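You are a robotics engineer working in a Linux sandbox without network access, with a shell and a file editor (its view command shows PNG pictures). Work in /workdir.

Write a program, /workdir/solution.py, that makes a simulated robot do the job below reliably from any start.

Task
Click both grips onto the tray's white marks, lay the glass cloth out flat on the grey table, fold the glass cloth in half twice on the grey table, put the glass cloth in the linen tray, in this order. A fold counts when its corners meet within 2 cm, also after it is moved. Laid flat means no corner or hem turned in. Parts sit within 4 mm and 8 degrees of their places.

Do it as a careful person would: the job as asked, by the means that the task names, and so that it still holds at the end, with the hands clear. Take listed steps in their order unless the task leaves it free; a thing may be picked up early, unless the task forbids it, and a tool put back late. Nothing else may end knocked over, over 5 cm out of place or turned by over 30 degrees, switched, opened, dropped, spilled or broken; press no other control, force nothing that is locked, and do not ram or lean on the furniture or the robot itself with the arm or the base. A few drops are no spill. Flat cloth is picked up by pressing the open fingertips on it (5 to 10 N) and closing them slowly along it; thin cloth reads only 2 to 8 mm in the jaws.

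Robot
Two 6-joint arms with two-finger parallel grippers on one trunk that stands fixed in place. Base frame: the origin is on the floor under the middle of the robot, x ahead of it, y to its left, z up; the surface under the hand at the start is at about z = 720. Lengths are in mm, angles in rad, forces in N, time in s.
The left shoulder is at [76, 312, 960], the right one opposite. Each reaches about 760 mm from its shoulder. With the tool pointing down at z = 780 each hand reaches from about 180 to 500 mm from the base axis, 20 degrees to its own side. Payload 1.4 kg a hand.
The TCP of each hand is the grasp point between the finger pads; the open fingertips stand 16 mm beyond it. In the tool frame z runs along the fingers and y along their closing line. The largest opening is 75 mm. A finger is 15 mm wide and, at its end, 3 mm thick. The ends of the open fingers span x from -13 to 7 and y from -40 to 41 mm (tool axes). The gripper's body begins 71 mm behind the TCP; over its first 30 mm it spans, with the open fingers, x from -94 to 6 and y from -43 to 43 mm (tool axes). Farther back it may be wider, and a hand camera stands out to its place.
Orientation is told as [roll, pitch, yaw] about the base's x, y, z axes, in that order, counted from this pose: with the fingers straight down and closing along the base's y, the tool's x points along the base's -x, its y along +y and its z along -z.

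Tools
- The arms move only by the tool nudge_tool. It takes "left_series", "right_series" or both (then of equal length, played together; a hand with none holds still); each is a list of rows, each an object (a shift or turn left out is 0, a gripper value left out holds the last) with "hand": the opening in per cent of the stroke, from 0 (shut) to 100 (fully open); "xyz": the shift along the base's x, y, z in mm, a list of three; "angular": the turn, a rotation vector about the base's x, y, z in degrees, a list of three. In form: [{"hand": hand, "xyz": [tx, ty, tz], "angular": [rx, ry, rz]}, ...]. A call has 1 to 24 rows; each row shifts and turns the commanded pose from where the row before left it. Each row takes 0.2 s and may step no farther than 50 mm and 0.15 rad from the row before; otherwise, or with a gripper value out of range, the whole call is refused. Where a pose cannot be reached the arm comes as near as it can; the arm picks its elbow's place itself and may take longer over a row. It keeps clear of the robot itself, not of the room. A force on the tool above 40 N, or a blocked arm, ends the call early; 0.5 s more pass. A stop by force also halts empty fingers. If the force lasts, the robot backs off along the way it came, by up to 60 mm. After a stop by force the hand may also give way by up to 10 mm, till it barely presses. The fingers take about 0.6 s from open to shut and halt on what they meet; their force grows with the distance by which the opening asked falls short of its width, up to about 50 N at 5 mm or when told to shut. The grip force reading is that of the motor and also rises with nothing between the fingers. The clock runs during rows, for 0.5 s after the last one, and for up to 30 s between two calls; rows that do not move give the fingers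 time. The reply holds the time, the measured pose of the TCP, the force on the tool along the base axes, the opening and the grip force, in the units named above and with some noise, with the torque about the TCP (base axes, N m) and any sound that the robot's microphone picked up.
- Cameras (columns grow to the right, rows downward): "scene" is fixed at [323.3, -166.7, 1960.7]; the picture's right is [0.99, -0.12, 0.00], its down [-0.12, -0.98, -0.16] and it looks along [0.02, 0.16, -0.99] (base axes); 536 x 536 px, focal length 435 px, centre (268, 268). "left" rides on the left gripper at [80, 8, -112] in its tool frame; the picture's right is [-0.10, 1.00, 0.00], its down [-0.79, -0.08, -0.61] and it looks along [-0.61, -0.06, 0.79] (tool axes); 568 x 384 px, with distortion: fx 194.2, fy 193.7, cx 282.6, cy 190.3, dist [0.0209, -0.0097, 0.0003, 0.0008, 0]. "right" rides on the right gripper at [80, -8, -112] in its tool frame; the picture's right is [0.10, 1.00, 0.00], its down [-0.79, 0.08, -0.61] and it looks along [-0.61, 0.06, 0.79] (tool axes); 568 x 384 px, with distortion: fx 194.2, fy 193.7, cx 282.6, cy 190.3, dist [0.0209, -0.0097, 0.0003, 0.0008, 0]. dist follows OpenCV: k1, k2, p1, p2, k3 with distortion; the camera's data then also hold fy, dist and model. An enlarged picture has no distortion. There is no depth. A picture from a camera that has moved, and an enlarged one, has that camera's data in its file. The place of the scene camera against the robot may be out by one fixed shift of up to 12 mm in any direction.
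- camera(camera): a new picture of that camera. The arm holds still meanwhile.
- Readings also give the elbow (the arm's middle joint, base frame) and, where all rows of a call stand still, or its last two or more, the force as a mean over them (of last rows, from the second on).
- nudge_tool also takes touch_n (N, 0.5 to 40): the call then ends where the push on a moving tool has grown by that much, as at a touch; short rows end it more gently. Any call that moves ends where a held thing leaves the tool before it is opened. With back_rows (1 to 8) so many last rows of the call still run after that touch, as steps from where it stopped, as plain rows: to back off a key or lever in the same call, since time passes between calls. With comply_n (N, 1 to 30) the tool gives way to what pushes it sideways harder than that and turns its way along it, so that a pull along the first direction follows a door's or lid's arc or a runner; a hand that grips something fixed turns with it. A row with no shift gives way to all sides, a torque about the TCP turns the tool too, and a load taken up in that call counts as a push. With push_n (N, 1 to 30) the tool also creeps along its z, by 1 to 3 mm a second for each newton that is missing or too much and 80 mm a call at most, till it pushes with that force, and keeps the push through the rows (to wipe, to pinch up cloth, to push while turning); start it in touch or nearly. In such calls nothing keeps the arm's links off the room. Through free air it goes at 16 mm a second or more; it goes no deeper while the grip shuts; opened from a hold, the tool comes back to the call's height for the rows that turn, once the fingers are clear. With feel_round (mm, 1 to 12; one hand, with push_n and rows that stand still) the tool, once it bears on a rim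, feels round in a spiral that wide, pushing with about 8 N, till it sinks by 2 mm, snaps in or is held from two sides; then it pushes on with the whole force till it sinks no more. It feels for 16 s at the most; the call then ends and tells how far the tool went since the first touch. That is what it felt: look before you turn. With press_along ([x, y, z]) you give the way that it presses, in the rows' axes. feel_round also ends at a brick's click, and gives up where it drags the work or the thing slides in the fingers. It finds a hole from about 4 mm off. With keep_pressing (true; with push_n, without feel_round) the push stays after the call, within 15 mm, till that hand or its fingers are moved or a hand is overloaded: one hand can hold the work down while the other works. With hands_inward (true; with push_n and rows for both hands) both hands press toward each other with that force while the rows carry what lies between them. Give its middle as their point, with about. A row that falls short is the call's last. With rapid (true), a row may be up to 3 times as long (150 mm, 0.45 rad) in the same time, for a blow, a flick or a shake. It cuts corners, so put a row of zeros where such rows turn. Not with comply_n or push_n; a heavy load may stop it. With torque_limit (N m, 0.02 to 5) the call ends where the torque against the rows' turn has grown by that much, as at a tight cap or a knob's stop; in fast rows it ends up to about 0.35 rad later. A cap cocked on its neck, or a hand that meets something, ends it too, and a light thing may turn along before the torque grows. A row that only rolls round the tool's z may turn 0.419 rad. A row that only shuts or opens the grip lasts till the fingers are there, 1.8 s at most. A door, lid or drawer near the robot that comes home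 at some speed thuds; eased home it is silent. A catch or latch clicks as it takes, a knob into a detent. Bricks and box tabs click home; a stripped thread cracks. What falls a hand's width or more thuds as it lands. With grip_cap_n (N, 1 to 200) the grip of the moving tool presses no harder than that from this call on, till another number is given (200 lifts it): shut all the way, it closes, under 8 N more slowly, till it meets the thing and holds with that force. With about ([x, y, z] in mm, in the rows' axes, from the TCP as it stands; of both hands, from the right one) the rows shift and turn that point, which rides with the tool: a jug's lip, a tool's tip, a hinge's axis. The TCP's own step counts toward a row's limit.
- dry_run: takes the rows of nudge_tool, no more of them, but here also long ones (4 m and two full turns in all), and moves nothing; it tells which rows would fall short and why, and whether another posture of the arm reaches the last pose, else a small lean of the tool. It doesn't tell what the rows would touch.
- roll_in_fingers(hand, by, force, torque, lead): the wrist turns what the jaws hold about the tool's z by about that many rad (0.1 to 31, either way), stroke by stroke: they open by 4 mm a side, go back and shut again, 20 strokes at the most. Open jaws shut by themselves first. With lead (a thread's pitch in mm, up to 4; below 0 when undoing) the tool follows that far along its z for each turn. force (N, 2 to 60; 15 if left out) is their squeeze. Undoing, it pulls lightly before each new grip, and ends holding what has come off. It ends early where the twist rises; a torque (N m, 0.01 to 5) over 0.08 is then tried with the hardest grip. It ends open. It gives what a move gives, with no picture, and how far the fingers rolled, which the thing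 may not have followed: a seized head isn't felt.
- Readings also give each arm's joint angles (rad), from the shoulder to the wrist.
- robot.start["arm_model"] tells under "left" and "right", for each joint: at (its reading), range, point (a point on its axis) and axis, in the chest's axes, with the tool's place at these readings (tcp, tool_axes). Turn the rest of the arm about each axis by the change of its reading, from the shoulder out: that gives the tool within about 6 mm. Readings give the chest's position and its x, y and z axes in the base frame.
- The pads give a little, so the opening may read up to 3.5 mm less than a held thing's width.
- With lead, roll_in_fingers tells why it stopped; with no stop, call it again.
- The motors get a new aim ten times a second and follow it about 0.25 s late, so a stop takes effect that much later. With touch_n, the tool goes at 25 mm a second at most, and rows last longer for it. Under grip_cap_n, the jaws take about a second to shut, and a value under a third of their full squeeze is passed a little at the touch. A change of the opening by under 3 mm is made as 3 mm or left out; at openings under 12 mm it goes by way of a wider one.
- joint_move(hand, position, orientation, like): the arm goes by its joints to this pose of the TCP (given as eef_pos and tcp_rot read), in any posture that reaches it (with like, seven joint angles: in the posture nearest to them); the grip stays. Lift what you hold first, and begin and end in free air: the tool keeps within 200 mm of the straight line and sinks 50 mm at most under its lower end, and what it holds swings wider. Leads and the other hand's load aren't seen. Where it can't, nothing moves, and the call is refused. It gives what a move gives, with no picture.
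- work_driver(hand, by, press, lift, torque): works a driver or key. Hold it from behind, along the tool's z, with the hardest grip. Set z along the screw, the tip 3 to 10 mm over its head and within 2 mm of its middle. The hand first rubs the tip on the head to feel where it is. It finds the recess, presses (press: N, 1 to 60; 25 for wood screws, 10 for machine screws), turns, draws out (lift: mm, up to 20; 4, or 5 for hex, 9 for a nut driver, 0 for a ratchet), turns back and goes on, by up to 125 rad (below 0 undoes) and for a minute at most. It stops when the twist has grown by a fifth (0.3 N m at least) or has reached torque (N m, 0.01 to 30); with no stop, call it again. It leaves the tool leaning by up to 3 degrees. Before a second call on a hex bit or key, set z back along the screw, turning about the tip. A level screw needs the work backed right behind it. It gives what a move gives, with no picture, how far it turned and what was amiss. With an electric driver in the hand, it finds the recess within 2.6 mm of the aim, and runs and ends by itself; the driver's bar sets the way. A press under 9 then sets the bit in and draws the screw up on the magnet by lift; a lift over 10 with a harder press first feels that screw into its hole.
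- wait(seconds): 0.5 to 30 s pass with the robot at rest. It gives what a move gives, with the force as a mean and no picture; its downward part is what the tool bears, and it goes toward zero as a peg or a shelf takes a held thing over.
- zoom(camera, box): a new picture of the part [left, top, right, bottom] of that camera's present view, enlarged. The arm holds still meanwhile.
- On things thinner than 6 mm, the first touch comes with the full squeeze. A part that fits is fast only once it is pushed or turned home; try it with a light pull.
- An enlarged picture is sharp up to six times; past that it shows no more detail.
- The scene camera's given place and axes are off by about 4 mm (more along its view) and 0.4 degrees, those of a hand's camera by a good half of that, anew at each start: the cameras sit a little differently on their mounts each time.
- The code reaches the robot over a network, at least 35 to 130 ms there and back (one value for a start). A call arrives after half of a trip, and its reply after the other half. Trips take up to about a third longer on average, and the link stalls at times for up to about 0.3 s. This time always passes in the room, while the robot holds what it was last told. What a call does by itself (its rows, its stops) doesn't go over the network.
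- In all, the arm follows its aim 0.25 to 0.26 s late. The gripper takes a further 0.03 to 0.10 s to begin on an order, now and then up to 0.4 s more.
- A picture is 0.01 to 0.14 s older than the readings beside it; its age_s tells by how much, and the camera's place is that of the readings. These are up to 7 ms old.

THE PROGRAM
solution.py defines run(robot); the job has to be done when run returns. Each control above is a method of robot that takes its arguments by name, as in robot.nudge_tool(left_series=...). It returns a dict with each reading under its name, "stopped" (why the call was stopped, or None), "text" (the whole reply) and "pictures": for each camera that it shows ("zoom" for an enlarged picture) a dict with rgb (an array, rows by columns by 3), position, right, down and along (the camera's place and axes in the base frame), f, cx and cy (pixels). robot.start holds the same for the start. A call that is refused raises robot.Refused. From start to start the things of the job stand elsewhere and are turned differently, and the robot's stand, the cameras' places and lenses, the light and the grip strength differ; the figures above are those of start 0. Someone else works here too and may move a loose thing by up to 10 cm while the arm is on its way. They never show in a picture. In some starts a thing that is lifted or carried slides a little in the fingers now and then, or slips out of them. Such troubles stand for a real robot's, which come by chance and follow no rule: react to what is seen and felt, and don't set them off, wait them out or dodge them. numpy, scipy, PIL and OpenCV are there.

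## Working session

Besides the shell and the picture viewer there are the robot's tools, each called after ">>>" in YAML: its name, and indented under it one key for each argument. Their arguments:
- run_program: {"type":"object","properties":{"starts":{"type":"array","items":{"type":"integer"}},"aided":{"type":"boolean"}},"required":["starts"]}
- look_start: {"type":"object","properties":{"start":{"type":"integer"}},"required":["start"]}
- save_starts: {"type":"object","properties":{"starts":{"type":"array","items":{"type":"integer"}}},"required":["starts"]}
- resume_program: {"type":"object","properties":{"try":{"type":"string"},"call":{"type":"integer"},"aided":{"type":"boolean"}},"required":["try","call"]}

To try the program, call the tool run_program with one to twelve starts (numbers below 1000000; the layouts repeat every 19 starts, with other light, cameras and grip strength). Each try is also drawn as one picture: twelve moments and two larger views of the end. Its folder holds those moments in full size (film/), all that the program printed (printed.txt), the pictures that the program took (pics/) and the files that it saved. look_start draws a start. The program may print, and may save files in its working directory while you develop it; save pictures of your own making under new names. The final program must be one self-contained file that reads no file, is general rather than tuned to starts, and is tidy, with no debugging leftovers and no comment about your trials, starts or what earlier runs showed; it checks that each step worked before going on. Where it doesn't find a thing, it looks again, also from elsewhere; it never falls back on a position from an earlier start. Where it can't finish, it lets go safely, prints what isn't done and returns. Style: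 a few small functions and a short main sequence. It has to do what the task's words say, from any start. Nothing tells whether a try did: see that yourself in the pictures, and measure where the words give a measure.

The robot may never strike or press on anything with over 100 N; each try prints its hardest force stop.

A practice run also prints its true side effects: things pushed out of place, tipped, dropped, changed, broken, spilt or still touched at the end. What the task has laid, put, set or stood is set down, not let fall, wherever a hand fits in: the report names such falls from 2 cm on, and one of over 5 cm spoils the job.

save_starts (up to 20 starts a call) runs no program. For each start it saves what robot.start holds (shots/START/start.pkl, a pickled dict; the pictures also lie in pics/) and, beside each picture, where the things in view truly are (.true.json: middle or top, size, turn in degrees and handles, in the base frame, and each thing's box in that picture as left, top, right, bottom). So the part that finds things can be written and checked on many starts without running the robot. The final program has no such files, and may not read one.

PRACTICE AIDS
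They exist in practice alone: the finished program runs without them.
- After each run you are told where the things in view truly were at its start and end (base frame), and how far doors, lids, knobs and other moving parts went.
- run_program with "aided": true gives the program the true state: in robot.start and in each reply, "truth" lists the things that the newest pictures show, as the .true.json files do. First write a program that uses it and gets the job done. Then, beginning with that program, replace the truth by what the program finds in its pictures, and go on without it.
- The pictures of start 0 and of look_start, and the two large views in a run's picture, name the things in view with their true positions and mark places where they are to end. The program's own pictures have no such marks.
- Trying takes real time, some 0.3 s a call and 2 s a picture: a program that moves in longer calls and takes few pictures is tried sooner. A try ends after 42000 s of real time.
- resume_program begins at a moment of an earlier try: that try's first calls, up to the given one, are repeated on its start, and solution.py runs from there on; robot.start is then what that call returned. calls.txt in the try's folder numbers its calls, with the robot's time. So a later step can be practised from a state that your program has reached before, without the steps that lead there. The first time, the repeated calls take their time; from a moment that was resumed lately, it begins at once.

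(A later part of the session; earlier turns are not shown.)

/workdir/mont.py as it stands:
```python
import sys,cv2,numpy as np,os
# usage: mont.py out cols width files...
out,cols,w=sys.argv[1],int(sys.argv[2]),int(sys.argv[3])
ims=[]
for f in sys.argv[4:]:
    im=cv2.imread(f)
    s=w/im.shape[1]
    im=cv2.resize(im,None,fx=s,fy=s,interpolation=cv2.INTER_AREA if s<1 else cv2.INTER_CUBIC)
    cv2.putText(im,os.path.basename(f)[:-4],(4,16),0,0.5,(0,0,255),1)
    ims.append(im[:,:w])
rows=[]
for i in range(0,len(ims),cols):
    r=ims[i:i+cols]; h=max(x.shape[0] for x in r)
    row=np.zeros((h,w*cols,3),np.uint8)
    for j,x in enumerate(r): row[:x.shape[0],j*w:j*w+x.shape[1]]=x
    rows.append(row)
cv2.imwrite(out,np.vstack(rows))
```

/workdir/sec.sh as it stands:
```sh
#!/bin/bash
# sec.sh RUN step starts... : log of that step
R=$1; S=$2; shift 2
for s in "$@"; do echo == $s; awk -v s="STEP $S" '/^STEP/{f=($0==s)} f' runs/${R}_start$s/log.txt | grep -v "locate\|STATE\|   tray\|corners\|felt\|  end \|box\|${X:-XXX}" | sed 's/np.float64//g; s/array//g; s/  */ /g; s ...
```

```bash
cd /workdir && cat src/3_tray.py; W=220 ./sec.sh 195 home 150
```

```text
# ---------------------------------------------------------------- the tray and its grips

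FLOOR, RIM, WALL = TABLE + 5, TABLE + 40, 4.0
GRIP_LENGTH, GRIP_WIDTH, GRIP_HEIGHT = 80.0, 14.0, 22.0
SLOT = 12.0  # how far a grip goes down over the rim
GRASP = 20.0  # from a held grip's foot up to the TCP
CARRY = RIM + GRASP + 9
NEAR, FAR = -1, 1


class Tray(namedtuple("Tray", "centre yaw bare")):
    """The tray's place, and the sides whose white marks are in view."""

    HALF = np.array([165.0, 125.0])

    def point(self, along, across, z):
        return at(self.centre, z) + along * heading(self.yaw) + across * heading(self.yaw + 90)

    def local(self, places):
        return (places - at(self.centre, 0)) @ np.c_[heading(self.yaw), heading(self.yaw + 90)]

    def mark(self, side):
        return self.point(side * (self.HALF[0] - WALL / 2), 0, RIM)

    def right_edge(self):
        return min(self.point(end * self.HALF[0], -self.HALF[1], 0)[1] for end in (NEAR, FAR))

    def level_under(self, place):
        """The height at which a grip's foot stands there."""
        beyond = (np.abs(self.local(place)) - self.HALF).max()
        return FLOOR if beyond < -8 else TABLE if beyond > 6 else RIM - SLOT + 2

    def outline(self, view):
        """The yellow silhouette: the rim where a wall is seen from within, else the wall's shaded foot, and the marks' ends."""
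        radius, points, tangents = 20.0, [], []
        for quarter, signs in enumerate(((1, 1), (-1, 1), (-1, -1), (1, -1))):
            hub, start = self.point(*(self.HALF - radius) * signs, 0), self.yaw + 90 * quarter
            steps = [(angle, 0.0) for angle in range(0, 90, 6)] + [(90, run) for run in np.arange(0, 2 * (self.HALF[quarter % 2] - radius), 2.0)]
            points += [hub + radius * heading(start + angle) + run * heading(start + 180) for angle, run in steps]
            tangents += [heading(start + angle + 90) for angle, _ in steps]
        points, tangents = np.array(points), np.array(tangents)
        points[:, 2] = np.where(np.cross(tangents, view.centre - points)[:, 2] > 0, RIM - 1, TABLE + 9)
        yellow = np.abs(self.local(points)[:, 1]) > GRIP_LENGTH / 2 + 6
        pieces = [(points[yellow], tangents[yellow])]
        for side in self.bare:
            for end in (-1, 1):
                over = np.array([self.point(side * (self.HALF[0] - min(run, WALL)), end * GRIP_LENGTH / 2, RIM - max(run - WALL, 0)) for run in range(14)])
                pieces.append((over[:-1], -side * end * np.diff(over, axis=0)))
        return [np.vstack(part) for part in zip(*pieces)]


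def find_tray(look, bare=()):
    points = grid(at((450, 250), RIM), 400, step=4)
    yellow = ndimage.binary_opening(look(points[100, 100], 400).sample(points, yellowness) > 0)
    centre, size, line = rectangle_round(points[cluster(yellow, 8)])
    if np.abs(size - 2 * Tray.HALF).max() > 40:
        raise Trouble("the tray is not in sight")
    rough = np.r_[centre, line]
    view = look(centre, 210)

    def tray(change):
        return Tray(rough[:2] + change[:2], rough[2] + change[2], tuple(bare))

    change = align(*borders(yellowness(view.image)), lambda c: drawn(view, *tray(c).outline(view)), np.diag([15.0, 15.0, 5.0]) ** 2)[0]
    print("   tray", tray(change).centre, round(tray(change).yaw, 2), [(t["centre"], t["yaw"] + 90) for t in true_things(None, "linen tray") if "centre" in t])  # DEV
    return tray(change)


def find_grips(view, centre, half):
    """The middles and bearings of dark bars of a grip's size."""
    points = grid(centre, half, step=0.5)
    dark, found = view.sample(points, darkness), []
    for least in (0.14, 0.07, 0.0, -0.07):  # the strictest first, since it leaves out a bar's shadow
        labels, _ = ndimage.label(cv2.morphologyEx((dark > least).astype(np.uint8), cv2.MORPH_OPEN, np.ones((9, 9))))
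        for label in np.nonzero(np.bincount(labels.ravel())[1:] > 2500)[0] + 1:
            blob = points[labels == label]
            spreads, axes = np.linalg.eigh(np.cov(blob[:, :2].T))
            width, length = np.sqrt(12 * np.abs(spreads))
            bar = 11.5 < width < 30 and 70 < length < 95 and len(blob) / 4 > 0.96 * width * length and np.percentile(dark[labels == label], 85) > 0.1
            if bar and all(norm(blob.mean(0) - other) > 10 for other, _ in found):
                print("      grip", blob.mean(0), round(width, 1), round(length, 1), round(bearing(axes[:, 1]), 1), least, round(len(blob) / 4 / width / length, 2))  # DEV
                found.append((blob.mean(0), bearing(axes[:, 1])))
    return found


def loose_grip(look, tray, side):
    """The loose grip that is nearest to a mark."""
    grips = find_grips(look(tray.centre, 270), at(tray.centre, FLOOR + GRIP_HEIGHT / 2), 260)
    loose = [grip for grip in grips if all(norm(grip[0] - tray.mark(done)) > 45 for done in (NEAR, FAR) if done not in tray.bare)]
    loose = [grip for grip in loose if grip[0][0] > TRUNK + 15]  # the robot's own stand has dark bars too
    if not loose:
        raise Trouble("no loose grip is in sight")
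    return min(loose, key=lambda grip: (tray.level_under(grip[0]) == TABLE, norm(grip[0] - tray.mark(side))))


def astride(rig, place, line):
    """The left tool upright at a place, set to close across a line."""
    poses = [Pose(place, facing(wrap(line + 90, 180) - 90 + half)) for half in (0, 180)]
    poses = [pose for pose in poses if rig.reaches("left", pose) and rig.reaches("left", raised(pose, 30))]
    if not poses:
        raise Trouble("a place on the tray is out of reach")
    return min(poses, key=lambda pose: abs(rig.arms["left"].solve(pose)[0][5]) + 0.2 * norm(turn_between(pose.rot, rig.pose("left").rot)))


def holds(rig, width):
    return abs(rig.width("left") - width + 1) < 2.5


def grasp(rig, goal, width):
    """Come down astride a thing of that width and shut the fingers on it."""
    rig.jaws(["left"], width + 28)
    rig.settle({"left": raised(goal, 26)}, within=2)
    rig.settle({"left": goal}, within=2, tries=1)
    rig.jaws(["left"], 0)
    if not holds(rig, width):
        raise Trouble("the fingers did not get hold")


def pick_grip(rig, tray, centre, line):
    """Take a grip by its middle and lift it just over the rim's height."""
    foot = tray.level_under(centre)
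    goal = astride(rig, at(centre, foot + GRASP), line)
    rig.jaws(["left"], 60)
    for height in (100, 55):
        rig.travel({"left": raised(goal, height)})
        view = rig.locate("left", tray.outline, yellowness)
    seen = [grip for grip in find_grips(view, at(centre, foot + GRIP_HEIGHT / 2), 70) if norm((grip[0] - centre)[:2]) < 20]
    if not seen:
        raise Trouble("the grip is no longer there")
    centre, line = seen[0]
    goal = Pose(at(centre, foot + GRASP), turn(np.radians(wrap(line - bearing(goal.rot[:, 0]), 180)) * UP) @ goal.rot)
    grasp(rig, goal, GRIP_WIDTH)
    rig.move({"left": Pose(at(centre, CARRY), goal.rot)}, step=20)


def held_middle(view, pose):
    """How far the middle of the held grip lies from the TCP, judged by its sides and its end under the camera."""
    line = bearing(-pose.rot[:, 0])
    top = grid(pose.pos - 27 * heading(line) + (GRIP_HEIGHT - GRASP - 1) * UP, (6, 16), line, 0.25)
    least = next((least for least in (0.0, 0.07, 0.14) if biggest(view.sample(top, darkness) > least).mean() * 32 < GRIP_WIDTH + 1), 0.2)  # leaves out shadows
    dark = biggest(view.sample(top, darkness) > least)
    if abs(dark.mean() * 32 - GRIP_WIDTH) > 4:
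        raise Trouble("the grip does not lie straight in the fingers")
    across = (top[dark].mean(0) - pose.pos) @ heading(line + 90)
    foot = grid(pose.pos - 40 * heading(line) + across * heading(line + 90) - GRASP * UP, (25, 16), line, 0.25)
    ends = np.where(biggest(view.sample(foot, darkness) > least), (foot - pose.pos) @ heading(line), 0.0).min(0)
    along = np.sort(ends)[12] + GRIP_LENGTH / 2
    print("      held", round(along, 1), round(across, 1), "width", round(dark.mean() * 32, 1), least)  # DEV
    return along * heading(line) + across * heading(line + 90)


def mark_middle(view, tray, side, line):
    """The middle of a white mark, judged by its end under the camera."""
    colours = view.sample(grid(tray.mark(side) - GRIP_LENGTH / 2 * heading(line) - UP, (15, 0.5), line, 0.25)).mean(1)
    whiteness = colours[:, 2] / (colours[:, 1] + 1)
    bare, white = np.median(whiteness[:12]), np.median(whiteness[-12:])
    print("      mark", round(15 - 30 * np.mean(whiteness > (bare + white) / 2), 1), round(bare, 2), round(white, 2))  # DEV
    if white - bare < 0.15:
        raise Trouble("the white mark is not in sight")
    return tray.mark(side) + (15 - 30 * np.mean(whiteness > (bare + white) / 2)) * heading(line)


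def line_up(rig, tray, side):
    """Bring the held grip over a mark; gives the pose in which it would sit home."""
    over = astride(rig, at(tray.mark(side), CARRY), tray.yaw + 90)
    rig.travel({"left": Pose(over.pos - 45 * side * heading(tray.yaw), over.rot)})
    view, along = rig.locate("left", tray.outline, yellowness), -over.rot[:, 0]
    seat = mark_middle(view, tray, side, bearing(along)) - held_middle(view, rig.pose("left")) + (GRASP - SLOT) * UP
    rig.settle({"left": Pose(seat + (SLOT + 7) * UP, over.rot)}, within=2.5)
    before = rig.pose("left").pos
    rig.locate("left", tray._replace(bare=[other for other in tray.bare if other != side]).outline, yellowness)
    return Pose(seat + along * (along @ (rig.pose("left").pos - before)), over.rot)


def slot_on(rig, seat):
    """Lower the held grip over the rim; where it lands on the rim's top, try a little to each side."""
    for offset in (0, 1.4, -1.4, 2.8, -2.8):
        goal = Pose(seat.pos + offset * seat.rot[:, 1], seat.rot)
        rig.settle({"left": raised(goal, SLOT + 4)}, within=0.8)
        rig.glance("left"); true_grips(rig, "over")  # DEV
        for force in (2, 9):
            rig.press({"left": raised(goal, 5)}, force)
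            print(f"      in {offset} {force}", rig.pose('left').pos - goal.pos)  # DEV
            if rig.pose("left").pos[2] < seat.pos[2] + 0.6 * SLOT:
                return goal
    raise Trouble("the grip would not go over the rim")


def press_home(rig, seat):
    """Slot the held grip on and press till it snaps, which it does only right on its mark."""
    clicks = rig.clicks
    for offset in (-0.5, -3, 2, -5.5, 4.5):
        goal = slot_on(rig, Pose(seat.pos + offset * seat.rot[:, 0], seat.rot))
        for force in (9, 16, 22, 27):
            with suppress(Trouble):
                rig.press({"left": goal}, force)
            print(f"      press {offset} {force}", rig.pose('left').pos - goal.pos, rig.now["left_contact_force"][2])  # DEV
            if rig.clicks > clicks:
                return
        rig.move({"left": raised(goal, SLOT + 4)}, step=10)
    raise Trouble("the grip did not snap on")


def fit_grip(rig, tray, side):
    """Take a loose grip and click it on; one that will not go on is stood back in the tray."""
    pick_grip(rig, tray, *search(rig, loose_grip, tray, side))
    try:
        press_home(rig, line_up(rig, tray, side))
    except Trouble:
        if holds(rig, GRIP_WIDTH):
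            rot = facing(bearing(-rig.pose("left").rot[:, 0]))
            rig.travel({"left": Pose(at(rig.pose("left").pos, CARRY + 15), rot)})
            rig.move({"left": [Pose(tray.point(0, 0, z), rot) for z in (CARRY + 15, FLOOR + GRASP)]}, step=15)
        raise


def slide_tray(rig, tray, target):
    """Slide the tray by its left wall till it stands like another one, or as much of the way as the reach allows."""
    for share, along, lean in product((1.0, 0.6, 0.3), (-80, -50, -110, 0, 60), (10, 15, 20, 5, 25, 0, 30)):
        stop = Tray(tray.centre + share * (target.centre - tray.centre), tray.yaw + share * (target.yaw - tray.yaw), ())
        start, goal = (Pose(each.point(along, Tray.HALF[1] - WALL / 2, RIM + 4), facing(each.yaw, lean)) for each in (tray, stop))
        if all(rig.reaches("left", raised(pose, height)) for pose in (start, goal) for height in (0, 60)):
            break
    else:
        raise Trouble("the tray is out of reach")
    rig.jaws(["left"], 34)
    rig.travel({"left": raised(start, 60)})
    rig.locate("left", tray.outline, yellowness)
    grasp(rig, start, WALL)
    rig.settle({"left": goal}, within=4, tries=2)


def bring_tray(rig, target, within=12):
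    """Slide the tray till the camera shows it at a place."""
    for _ in range(5):
        try:
            tray = search(rig, find_tray)
            if norm(tray.centre - target.centre) < within and abs(tray.yaw - target.yaw) < within / 3:
                return tray
            slide_tray(rig, tray, target)
        except Trouble as trouble:
            print(f"Looking again: {trouble}.")
        let_go(rig, ["left"])
    raise Trouble("the tray would not slide")


def shift_needed(rig, tray, side, margin):
    """How far ahead the tray has to go for a mark to be within reach by a margin."""
    for shift in range(0, 200, 5):
        with suppress(Trouble):
            astride(rig, at(tray.mark(side), CARRY) + side * (margin - shift) * heading(0), tray.yaw + 90)
            return -side * shift
    raise Trouble("the tray is out of reach")


def fit_grips(rig):
    """Click on the near grip and then the far one, sliding the tray so that each mark is within reach."""
    bare = [NEAR, FAR]
    for _ in range(14):
        try:
            tray = search(rig, find_tray, bare)
            true_grips(rig)  # DEV
            if not bare:
                return
            if shift_needed(rig, tray, bare[0], 12):
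                slide_tray(rig, tray, tray._replace(centre=tray.centre + (shift_needed(rig, tray, bare[0], 25), 0)))
            else:
                fit_grip(rig, tray, bare[0])
                bare.pop(0)
        except Trouble as trouble:
            print(f"Looking again: {trouble}.")
        let_go(rig, ["left"])
    raise Trouble("the grips would not go on")
== 150
STEP home
Looking again: the fingers did not get hold.
Looking again: the fingers did not get hold.
Looking again: the fingers did not get hold.
Looking again: the fingers did not get hold.
Looking again: the fingers did not get hold.
Not done: putting the tray back in its place (the tray would not slide).
 T [[773, 476, 727], [764, 474, 726], [774, 475, 731], [779, 477, 728]] 0.26 752.0  [ 9.3 11.2 6.2 6.2 4.2 15.4] {}
```

```bash
cd /workdir && sed -n '/STEP home/,$p' runs/195_start150/log.txt | cut -c1-260 | head -50; tail -70 runs/195_start150/calls.txt | cut -c1-260 | head -40; ls runs/195_start150 runs/195_start150/pics | tail -60 | tr '\n' ' '
```

```text
STEP home
   tray [620.6 380.7] -0.31 [([622.0, 388.0, 740.0], 0.0)]
   locate#81 left chg [-3.3  1.  -1. ] [ 0.1  0.8 -0.1] err [ 0.8 -4.3  8.3] [ 0.7 -4.9  4.5] sd [0.5 0.6 1.6] [0.4 0.2 0.3] fit 356 / 869 chi 1.0
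Looking again: the fingers did not get hold.
   tray [620.5 381.4] -0.43 [([622.0, 389.0, 740.0], 0.0)]
   locate#82 left chg [-0.3  0.3  0.5] [ 0.1  0.1 -0. ] err [-2.6 -3.4  7.7] [ 0.6 -4.   4.4] sd [1.1 0.6 1.6] [0.4 0.2 0.3] fit 322 / 835 chi 0.5
Looking again: the fingers did not get hold.
   tray [620.3 382. ] -0.52 [([621.0, 389.0, 740.0], 0.0)]
   locate#83 left chg [-0.6 -0.7 -0.4] [-0.1  0.2 -0.1] err [-2.9 -3.   8.1] [ 0.7 -3.9  4.4] sd [1.  0.6 1.7] [0.4 0.2 0.2] fit 322 / 842 chi 0.5
Looking again: the fingers did not get hold.
   tray [620.1 382.4] -0.6 [([621.0, 390.0, 740.0], 0.0)]
   locate#84 left chg [0.  0.7 0.3] [ 0.1 -0.  -0. ] err [-3.4 -3.7  7.8] [ 0.6 -3.7  4.3] sd [1.1 0.6 1.7] [0.4 0.2 0.2] fit 322 / 842 chi 0.5
Looking again: the fingers did not get hold.
   tray [619.9 383.1] -0.72 [([621.0, 391.0, 740.0], 0.0)]
   locate#85 left chg [-0.1 -0.1  0.1] [-0.  0. -0.] err [-3.4 -2.9  8.1] [ 0.8 -3.7  4.3] sd [1.  0.6 1.7] [0.4 0.2 0.2] fit 321 / 839 chi 0.0
Looking again: the fingers did not get hold.
Not done: putting the tray back in its place (the tray would not slide).
   TRUE cloth [[773, 476, 727], [764, 474, 726], [774, 475, 731], [779, 477, 728]] 0.26 752.0 01,12,23,30,02,13: [ 9.3 11.2  6.2  6.2  4.2 15.4] {}
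531 543.6 s nudge_tool
532 543.7 s camera
533 545.0 s nudge_tool
534 546.2 s nudge_tool
535 547.4 s nudge_tool
536 553.0 s nudge_tool
537 553.8 s nudge_tool
538 554.8 s nudge_tool
539 555.8 s nudge_tool
540 558.8 s nudge_tool
541 558.9 s zoom
542 559.0 s zoom
543 560.1 s nudge_tool
544 563.2 s nudge_tool
545 563.3 s camera
546 564.1 s nudge_tool
547 565.3 s nudge_tool
548 566.1 s nudge_tool
549 567.1 s nudge_tool
550 572.7 s nudge_tool
551 573.5 s nudge_tool
552 574.4 s nudge_tool
553 575.4 s nudge_tool
554 578.4 s nudge_tool
555 578.5 s zoom
556 578.6 s zoom
557 580.1 s nudge_tool
558 583.1 s nudge_tool
559 583.2 s camera
560 584.6 s nudge_tool
561 585.8 s nudge_tool
562 586.9 s nudge_tool
563 587.7 s nudge_tool
564 593.3 s nudge_tool
565 594.1 s nudge_tool
566 595.1 s nudge_tool
567 596.1 s nudge_tool
568 599.1 s nudge_tool
569 599.2 s zoom
570 599.2 s zoom
549_left.json 549_left.png 551_zoom.json 551_zoom.png 552_left.json 552_left.png 556_zoom.json 556_zoom.png 557_left.json 557_left.png 561_zoom.json 561_zoom.png 562_left.json 562_left.png 565_zoom.json 565_zoom.png 566_left.json 566_left.png 572_zoom.json 572_zoom.png 573_zoom.json 573_zoom.png 574_zoom.json 574_zoom.png 575_zoom.json 575_zoom.png 576_zoom.json 576_zoom.png 577_zoom.json 577_zoom.png 580_left.json 580_left.png 590_zoom.json 590_zoom.png 591_zoom.json 591_zoom.png 594_left.json 594_left.png 604_zoom.json 604_zoom.png 605_zoom.json 605_zoom.png 608_left.json 608_left.png 619_zoom.json 619_zoom.png 620_zoom.json 620_zoom.png 623_left.json 623_left.png 633_zoom.json 633_zoom.png 634_zoom.json 634_zoom.png 637_left.json 637_left.png 650_zoom.json 650_zoom.png 651_zoom.json 651_zoom.png 
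```

```bash
cd /workdir && cat src/0_dev.py src/2_vision.py src/4_see.py
```

```text
# DEV-BEGIN
import pickle, time, builtins
LOG = open("log.txt", "a", buffering=1) if __name__ != "__main__" else None
def print(*a, **k):
    builtins.print(*a, **k, file=LOG)
def notes(reply):
    extra = [l for l in reply["text"].split("\n") if not l.startswith(("t:", "left_", "right_", "chest", "left joints allow", "right joints allow", "stops so far", "hardest press"))]
    if extra: print("   note:", reply["t"], [e[:150] for e in extra])

COUNT = [0]
def save(name, image):
    COUNT[0] += 1
    cv2.imwrite(f"d{COUNT[0]:03d}_{name}.png", np.clip(image[:, :, ::-1], 0, 255).astype(np.uint8))

def show_fit(rig, hand, view, points, change, after, fitted, seen, before):
    e = rig.error(hand, rig.joints(hand)); sd = np.sqrt(np.diag(after))
    print(f"   locate#{COUNT[0] + 1}", hand, "chg", change[:3], np.degrees(change[3:]), "err", e[:3], np.degrees(e[3:]), "sd", sd[:3], np.degrees(sd[3:]), "fit", fitted, "/", seen, "chi", round(change @ np.linalg.solve(before, change), 1))
    im = view.image.copy()
    for q in view.pixels(points)[::3]:
        if 0 <= q[0] < im.shape[1] - 1 and 0 <= q[1] < im.shape[0] - 1: im[int(q[1] + 0.5), int(q[0] + 0.5)] = (255, 0, 0)
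    save("loc_" + hand, im)

def show(rig, tag, hands=HANDS):
    for h in hands:
        print(f"{tag} t={rig.now['t']} {h}", rig.pose(h).pos, "lag", rig.read(h).pos - rig.aim[h].pos, np.degrees(turn_between(rig.aim[h].rot, rig.read(h).rot)), "F", np.array(rig.now[h + "_contact_force"]), "w", rig.width(h))

RIG = []
def true_things(rig, name):
    rig = rig or (RIG[0] if RIG else None)
    return [x for x in (getattr(rig, "truth", None) or []) if x["name"] == name]

def true_corners(rig):
    for t in true_things(rig, "glass cloth"):
        c = np.array(t["own_corners"])
        print("   TRUE cloth", c.astype(int).tolist(), t["lies_open"], t["top_z"], "01,12,23,30,02,13:", np.array([norm(c[i] - c[j]) for i, j in ((0, 1), (1, 2), (2, 3), (3, 0), (0, 2), (1, 3))]), {k: v for k, v in t.items() if k not in ("name", "centre", "corners", "own_corners", "top_z", "lies_open")})
        return c

def dump(rig):
    print("STATE", rig.now["t"], repr(dict(state=np.r_[rig.calibration.state, rig.mount["left"], rig.mount["right"]].round(5).tolist())))

def true_grips(rig, tag=""):
    trays = [t for t in true_things(rig, "linen tray") if "centre" in t]
    for g in true_things(rig, "tray grip"):
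        if trays and (not tag or g["centre"][2] > 740):
            t = trays[0]; d = np.array(g["centre"]) - t["centre"]
            print("   TRUE grip", tag, "in tray", np.array([d @ heading(t["yaw"] + 90), d @ heading(t["yaw"] + 180)]), g["foot_top_z"], "yaw", wrap(g["yaw"] - t["yaw"], 180), "tilt", g["tilt"], "tray", t["centre"][:2], t["yaw"] + 90)
# DEV-END

# DEV-BEGIN
def restore(rig, state):
    rig.calibration.state = np.array(state[:15]); rig.calibration.spread *= 0.15
    if len(state) > 15: rig.mount = {"left": np.array(state[15:18]), "right": np.array(state[18:21])}
S17 = [-3e-05, -0.00263, 0.00853, -0.06736, -0.00308, 0.07092, -0.0169, 0.00509, -0.02083, -0.02843, 0.01307, 0.01047, -3.3957, -8.29311, -0.1647]
# DEV-END
# DEV-BEGIN
BOX = [150, 60, 420, 240]
def peek(rig, hands, tag=""):
    for h in hands:
        save("peek", rig.robot.zoom(camera=h, box=BOX)["pictures"]["zoom"]["rgb"])
    if not hands: save("peek", rig.look((450, -100), 420).image)
    for h in list(hands) + ["left"]:
        rig.glance(h); c = true_things(rig, "glass cloth")
        if c: break
    c = np.array(c[0]["own_corners"]) if c else np.zeros((4, 3))
    print("   peek", tag, [rig.pose(h).pos.round().astype(int).tolist() for h in hands], "c0", c[0].astype(int), "0-3", (c[0] - c[3]).astype(int), "1-2", (c[1] - c[2]).astype(int), "0-1", (c[0] - c[1]).astype(int), "3-2", (c[3] - c[2]).astype(int))
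# DEV-END
# DEV-BEGIN
def var(rig, bit):
    if not hasattr(rig, "bits"):
        rig.bits = int(abs(rig.scene.centre[0]) * 10) % 4; print("   BITS", rig.bits & 1, rig.bits >> 1)
    return rig.bits >> bit & 1
# DEV-END

# ---------------------------------------------------------------- pictures

def colour_cast(image):
    """The tint of what should be grey."""
    some = image.reshape(-1, 3)[::5]
    grey = some[(np.ptp(some, axis=1) < 0.22 * some.max(1)) & (some.max(1) > 70)]
    return np.median(grey / grey.mean(1, keepdims=True), axis=0) if len(grey) > 200 else np.ones(3)


class View:
    """A picture, freed of distortion and colour cast, with its camera."""

    def __init__(self, picture, cast=None):
        self.centre = np.array(picture["position"], float)
        self.axes = np.array([picture["right"], picture["down"], picture["along"]], float).T
        self.focal = np.array([picture["f"], picture.get("fy", picture["f"])])
        self.middle = np.array([picture["cx"], picture["cy"]]) - 0.5
        rgb = picture["rgb"]
        if "dist" in picture:
            lens = np.array([[self.focal[0], 0, self.middle[0]], [0, self.focal[1], self.middle[1]], [0, 0, 1]])
            rgb = cv2.undistort(rgb, lens, np.array(picture["dist"], float))
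        image = cv2.GaussianBlur(rgb.astype(np.float32), (0, 0), 0.7)
        self.cast = colour_cast(image) if cast is None else cast
        self.image = (image / self.cast).astype(np.float32)
        self.scored = {None: self.image}

    def moved(self, pivot, change):
        """The same picture with its camera shifted, and turned about a pivot."""
        view, spin = copy.copy(self), turn(change[3:])
        view.centre, view.axes = pivot + change[:3] + spin @ (self.centre - pivot), spin @ self.axes
        return view

    def pixels(self, points):
        local = (np.asarray(points, float) - self.centre) @ self.axes
        return local[..., :2] / np.maximum(local[..., 2:], 1.0) * self.focal + self.middle

    def sample(self, points, score=None):
        """The picture's colours, or a score of them, at a two-dimensional array of points."""
        where = self.pixels(points).astype(np.float32)
        if score not in self.scored:
            self.scored[score] = score(self.image)
        return cv2.remap(self.scored[score], where[..., 0], where[..., 1], cv2.INTER_LINEAR)


def grid(centre, half, degrees=0.0, step=1.0):
    """Level points round a centre, out to half[0] along a bearing and half[1] across it."""
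    along, across = (np.arange(-reach, reach + step / 2, step) for reach in np.broadcast_to(half, 2))
    return centre + along[:, None, None] * heading(degrees) + across[None, :, None] * heading(degrees + 90)


def greenness(image):
    return (image[..., 1] - image[..., 0]) / (image[..., 1] + image[..., 0] + 20) - 0.09


def lightness(image):
    return image.mean(-1)


def saturation(image):
    return (image[..., 1] - image[..., 2]) / (image[..., 1] + image[..., 2] + 20)


def yellow_hue(image):
    red, green, blue = np.moveaxis(image, -1, 0)
    return np.minimum(saturation(image) - 0.07, (0.4 * (green - blue) - np.abs(red - 1.08 * green)) / (green + 20))


def tray_colour(image):
    colours = image[yellow_hue(image) > 0]
    if len(colours) < 500:
        raise Trouble("the tray is not in sight")
    return np.median(colours[colours[:, 1] > 0.75 * np.percentile(colours[:, 1], 95)], axis=0)


def yellowness(image):
    colour = tray_colour(image)
    score = np.minimum(2 * yellow_hue(image), 0.4 * ((image[..., 1] - image[..., 2]) / (colour[1] - colour[2]) - 0.4))
    enclosed = cv2.morphologyEx((score > 0).astype(np.uint8), cv2.MORPH_CLOSE, np.ones((35, 35)))
    shaded = (cv2.erode(enclosed, np.ones((5, 5))) > 0) & (saturation(image) > 0.75 * saturation(colour))
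    return np.where(shaded, np.maximum(score, 0.05), score)


def darkness(image):
    return np.minimum(0.58 - image[..., 1] / tray_colour(image)[1], 0.32 - saturation(image))


def brownness(image):
    red, green, blue = np.moveaxis(image, -1, 0)
    return np.minimum((red - blue) / (red + blue + 20) - 0.07, np.minimum(red - green - 0.45 * (green - blue), 10) / 100)


def biggest(mask):
    labels, count = ndimage.label(mask)
    return labels == 1 + np.argmax(np.bincount(labels.ravel())[1:]) if count else mask


def cluster(mask, reach):
    """The biggest group of a mask's patches that come within twice a reach of each other."""
    return biggest(ndimage.binary_dilation(mask, iterations=reach)) & mask


def rectangle_round(points):
    """The middle, the sides (long one first) and the bearing of the smallest rectangle round level points."""
    centre, size, angle = cv2.minAreaRect(points[:, :2].astype(np.float32))
    return np.array(centre), np.sort(size)[::-1], wrap(angle + 90 * (size[0] < size[1]), 180)


def borders(score):
    """Where a score changes sign: places as (column, row), and unit normals that point uphill."""
    inside = score > 0
    rows, cols = np.nonzero(inside & ~ndimage.binary_erosion(inside, border_value=1))
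    slopes = np.gradient(cv2.GaussianBlur(np.tanh(12 * score), (0, 0), 1.5))
    normals = np.c_[slopes[1][rows, cols], slopes[0][rows, cols]]
    normals /= norm(normals, axis=1, keepdims=True) + 1e-9
    return np.c_[cols, rows] - 0.45 * normals, normals


def clear_of_fingers(view, pose, width, places):
    """Which places of a hand's picture are neither at its margin nor at the gripper."""
    tip = view.pixels(pose.pos + TIP * pose.rot[:, 2])
    across, below = (places - tip).T
    inside = (places > 5).all(1) & (places < np.array(view.image.shape[1::-1]) - 6).all(1)
    return inside & ((below < -8) | (np.abs(across) > 0.72 * width + 20 + 1.05 * below))


def drawn(view, points, tangents):
    """An anticlockwise outline as a view shows it: places and inward normals."""
    places = view.pixels(points)
    along = view.pixels(points + tangents) - places
    return places, np.c_[along[:, 1], -along[:, 0]] / (norm(along, axis=1, keepdims=True) + 1e-9)


def align(places, normals, draw, prior):
    """Fit draw(change) -> (places, normals) to seen borders: the change, its covariance, the number that fit."""
    root = np.linalg.cholesky(prior)
    guess = np.zeros(len(root))
    for gate in (40, 28, 20, 14, 10, 7, 5, 4, 3, 2.5, 2, 2):
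        model, front = draw(root @ guess)
        weight = 2.0 * gate + 4
        far, near = cKDTree(np.c_[model, weight * front]).query(np.c_[places, weight * normals])
        miss = ((places - model[near]) * front[near]).sum(1)
        trust = (far < 1.5 * gate + 4) / (1 + (2.5 * miss / gate) ** 2) ** 2 / (1.0 + gate) ** 2
        slopes = np.array([((draw(root @ guess + 0.01 * way)[0] - model)[near] * front[near]).sum(1) * 100 for way in root.T])
        certainty = (slopes * trust) @ slopes.T + np.eye(len(root))
        guess += np.linalg.solve(certainty, (slopes * trust) @ miss - guess)
    return root @ guess, root @ np.linalg.solve(certainty, root.T), int(((np.abs(miss) < 1.5) & (far < 7)).sum())



# ---------------------------------------------------------------- seeing the cloth

CLOTH_LEVEL = TABLE + 2
LONG, SHORT = 492.0, 338.0
STRIPE = 14.0  # white stripes run along the long side, the first one on its very edge
FLAT, STRIP, PACKET = (497.0, 323.0), (497.0, 158.0), (252.0, 158.0)  # what the green measures after none, one and two folds

Corner = namedtuple("Corner", "score place inward hand hemmed")
Corner.__doc__ = "A corner that lies open. Looking inward along its short edge, it is on the side of that hand."


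def side_of(hand):
    return 1 if hand == "left" else -1


def left_edge(look, tray):
    """The y at which the floor shows beside the table, left of the tray."""
    points = grid(tray.point(50, 170, TABLE), (180, 130))
    view = look(points[180, 130], 180)
    floor = cluster(ndimage.binary_opening(view.sample(points, brownness) > 0, iterations=3), 5)
    floor &= (np.abs(tray.local(points)) > Tray.HALF + 6).any(-1)
    if floor.any(1).sum() < 60:
        raise Trouble("the table's edge is not in sight")
    edge = np.percentile(points[0, floor[floor.any(1)].argmax(1), 1], 20)
    return edge - 14 * max(0.0, view.centre[1] - edge) / (view.centre[2] - TABLE)  # from beyond the edge, the top's side shows too


def box_means(image, step):
    """A function that gives, for each cell, the mean over a box at given distances (mm) from it."""
    pad = int(100 / step)
    sums = cv2.integral(np.pad(image.astype(np.float32), pad, mode="edge"))

    def mean(rows, cols):
        (top, bottom), (left, right) = (sorted(round(mm / step) + pad for mm in span) for span in (rows, cols))
        part = lambda row, col: sums[row:row + image.shape[0], col:col + image.shape[1]]
        return (part(bottom, right) - part(top, right) - part(bottom, left) + part(top, left)) / ((bottom - top) * (right - left))

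    return mean


def find_corners(view, centre, half, bearings, step=2.0, doubt=1.0):
    """Corners of the cloth: a square green patch with bare table beyond it. A hem that does not show costs at most a doubt."""
    found = []
    for inward in bearings:
        points = grid(at(centre, CLOTH_LEVEL), half, inward, step)
        green, light = box_means(view.sample(points, greenness) > 0, step), box_means(view.sample(points, lightness) + 1, step)
        for hand in HANDS:
            way = -side_of(hand) * np.array([1, 1])
            square = (green((0, 12), way * (0, 44)) + green((0, 16), way * (0, 10)) - 1 - green((-10, 0), way * (0, 44))
                      - 2 * green((-26, -10), way * (-10, 44)) - green((-10, 16), way * (-10, 0)))
            bare = np.maximum(light((-26, -18), way * (2, 42)), light((-12, -2), way * (-12, -4)))
            hem = light((-10, -4), way * (2, 42)) / bare - 1
            stripe = green((20, 58), way * (2, 30)) - green((72, 82), way * (2, 30))
            contrast = np.minimum(0.09, 255 / bare - 1.11)  # a hem cannot outshine a table that is itself white in the picture
            for hemmed, score in ((True, square - np.clip(5 * (contrast - hem), 0, doubt)), (False, square - (1 - stripe) / 2 - 5 * np.maximum(hem - 0.05, 0))):
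                for cell in np.argwhere((score > 0.6) & (score == ndimage.maximum_filter(score, 9))):
                    place = points[tuple(cell)] - step / 2 * (heading(inward) + heading(inward + 90)) - hemmed * STRIPE * heading(inward)
                    found.append(Corner(score[tuple(cell)], place, wrap(inward), hand, hemmed))
    best = []
    for corner in sorted(found, key=lambda corner: -corner.score):
        if all(norm(corner.place - other.place) > 30 for other in best):
            best.append(corner)
    return best


def green_outline(view, points):
    """The borders of the green, on a millimetre grid along the base's axes, for cloth that lies level."""
    places, normals = borders(view.sample(points, greenness))
    return points[0, 0] + np.c_[places[:, ::-1], np.zeros(len(places))], np.c_[normals[:, 0], -normals[:, 1], np.zeros(len(places))]


class Cloth:
    """The cloth as a camera shows it, with the middle, the sides and the bearing of a rectangle round its green."""

    def __init__(self, look):
        points = grid(at((480, -20), CLOTH_LEVEL), (330, 600), step=3)
        green = cluster(ndimage.binary_opening(look(points[110, 200], 600).sample(points, greenness) > 0), 5)
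        if green.sum() < 500:
            raise Trouble("the cloth is not in sight")
        low, high = points[green].min(0), points[green].max(0)
        middle, half = (low + high) / 2, (high - low)[:2] / 2 + 45
        self.view, self.points = look(middle, half.max()), grid(middle, half)
        green = cluster(ndimage.binary_opening(self.view.sample(self.points, greenness) > 0, iterations=2), 14)
        centre, self.size, line = rectangle_round(self.points[green])
        self.centre, self.line = at(centre, CLOTH_LEVEL), wrap(line - 90, 180)
        save("cloth", self.view.sample(self.points)[::-1, ::-1]); true_corners(None)  # DEV

    def measures(self, size, within):
        return (np.abs(self.size - size) < within).all()

    def point(self, ahead, left):
        """A point of the rectangle, told from -1 to 1 across it and along it."""
        return self.centre + ahead * self.size[1] / 2 * heading(self.line) + left * self.size[0] / 2 * heading(self.line + 90)

    def outline(self, view):
        return green_outline(self.view, self.points)

    def corners(self, bearings):
        found = find_corners(self.view, self.centre, norm(self.size) / 2 + 50, bearings)
        print("   corners", [(round(float(k.score), 2), k.place[:2].astype(int).tolist(), int(k.inward), k.hand, k.hemmed) for k in found])  # DEV
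        return found


def near_pair(cloth):
    """The corners of the white hem for both hands, where the cloth lies beyond that hem."""
    hemmed = [corner for corner in cloth.corners(range(-48, 49, 6)) if corner.hemmed]
    for first, second in product(hemmed, hemmed):
        if first.score > 0.75 and first.hand != second.hand and (first.place - second.place)[1] * side_of(first.hand) > 150:
            return {first.hand: first, second.hand: second}
```

```bash
cd /workdir && ls runs/195_start150/*.png | tail -16 | tr '\n' ' '; python3 mont.py m.png 4 380 $(ls runs/195_start150/d*.png | tail -12); grep -n "14, FLOOR" -r src_old1[0-9]/5_cloth.py | head
```

```text
runs/195_start150/d072_peek.png runs/195_start150/d073_cloth.png runs/195_start150/d074_loc_left.png runs/195_start150/d075_peek.png runs/195_start150/d076_peek.png runs/195_start150/d077_peek.png runs/195_start150/d078_peek.png runs/195_start150/d079_peek.png runs/195_start150/d080_cloth.png runs/195_start150/d081_loc_left.png runs/195_start150/d082_loc_left.png runs/195_start150/d083_loc_left.png runs/195_start150/d084_loc_left.png runs/195_start150/d085_loc_left.png runs/195_start150/d086_cloth.png runs/195_start150/film.png src_old10/5_cloth.py:435:        return carried(tray.point(along, 14, FLOOR + TIP + height), tray.yaw - 90)
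src_old11/5_cloth.py:479:        return carried(tray.point(along, 14, FLOOR + TIP + height), tray.yaw - 90)
src_old12/5_cloth.py:486:        return carried(tray.point(along, 14, FLOOR + TIP + height), tray.yaw - 90)
src_old13/5_cloth.py:492:        return carried(tray.point(along, 14, FLOOR + TIP + height), tray.yaw - 90)
src_old14/5_cloth.py:528:        return carried(tray.point(along, 14, FLOOR + TIP + height), tray.yaw - 90)
src_old15/5_cloth.py:529:        return carried(tray.point(along, 14, FLOOR + TIP + height), tray.yaw - 90)
src_old16/5_cloth.py:533:        return carried(tray.point(along, 14, FLOOR + TIP + height), tray.yaw - 90)
src_old17/5_cloth.py:532:        return carried(tray.point(along, 14, FLOOR + TIP + height), tray.yaw - 90)
src_old18/5_cloth.py:541:        return carried(tray.point(along, 14, FLOOR + TIP + height), tray.yaw - 90, -20 if height > 100 else -8)
src_old19/5_cloth.py:541:        return carried(tray.point(along, 14, FLOOR + TIP + height), tray.yaw - 90, -20 if height > 100 else -8)
```

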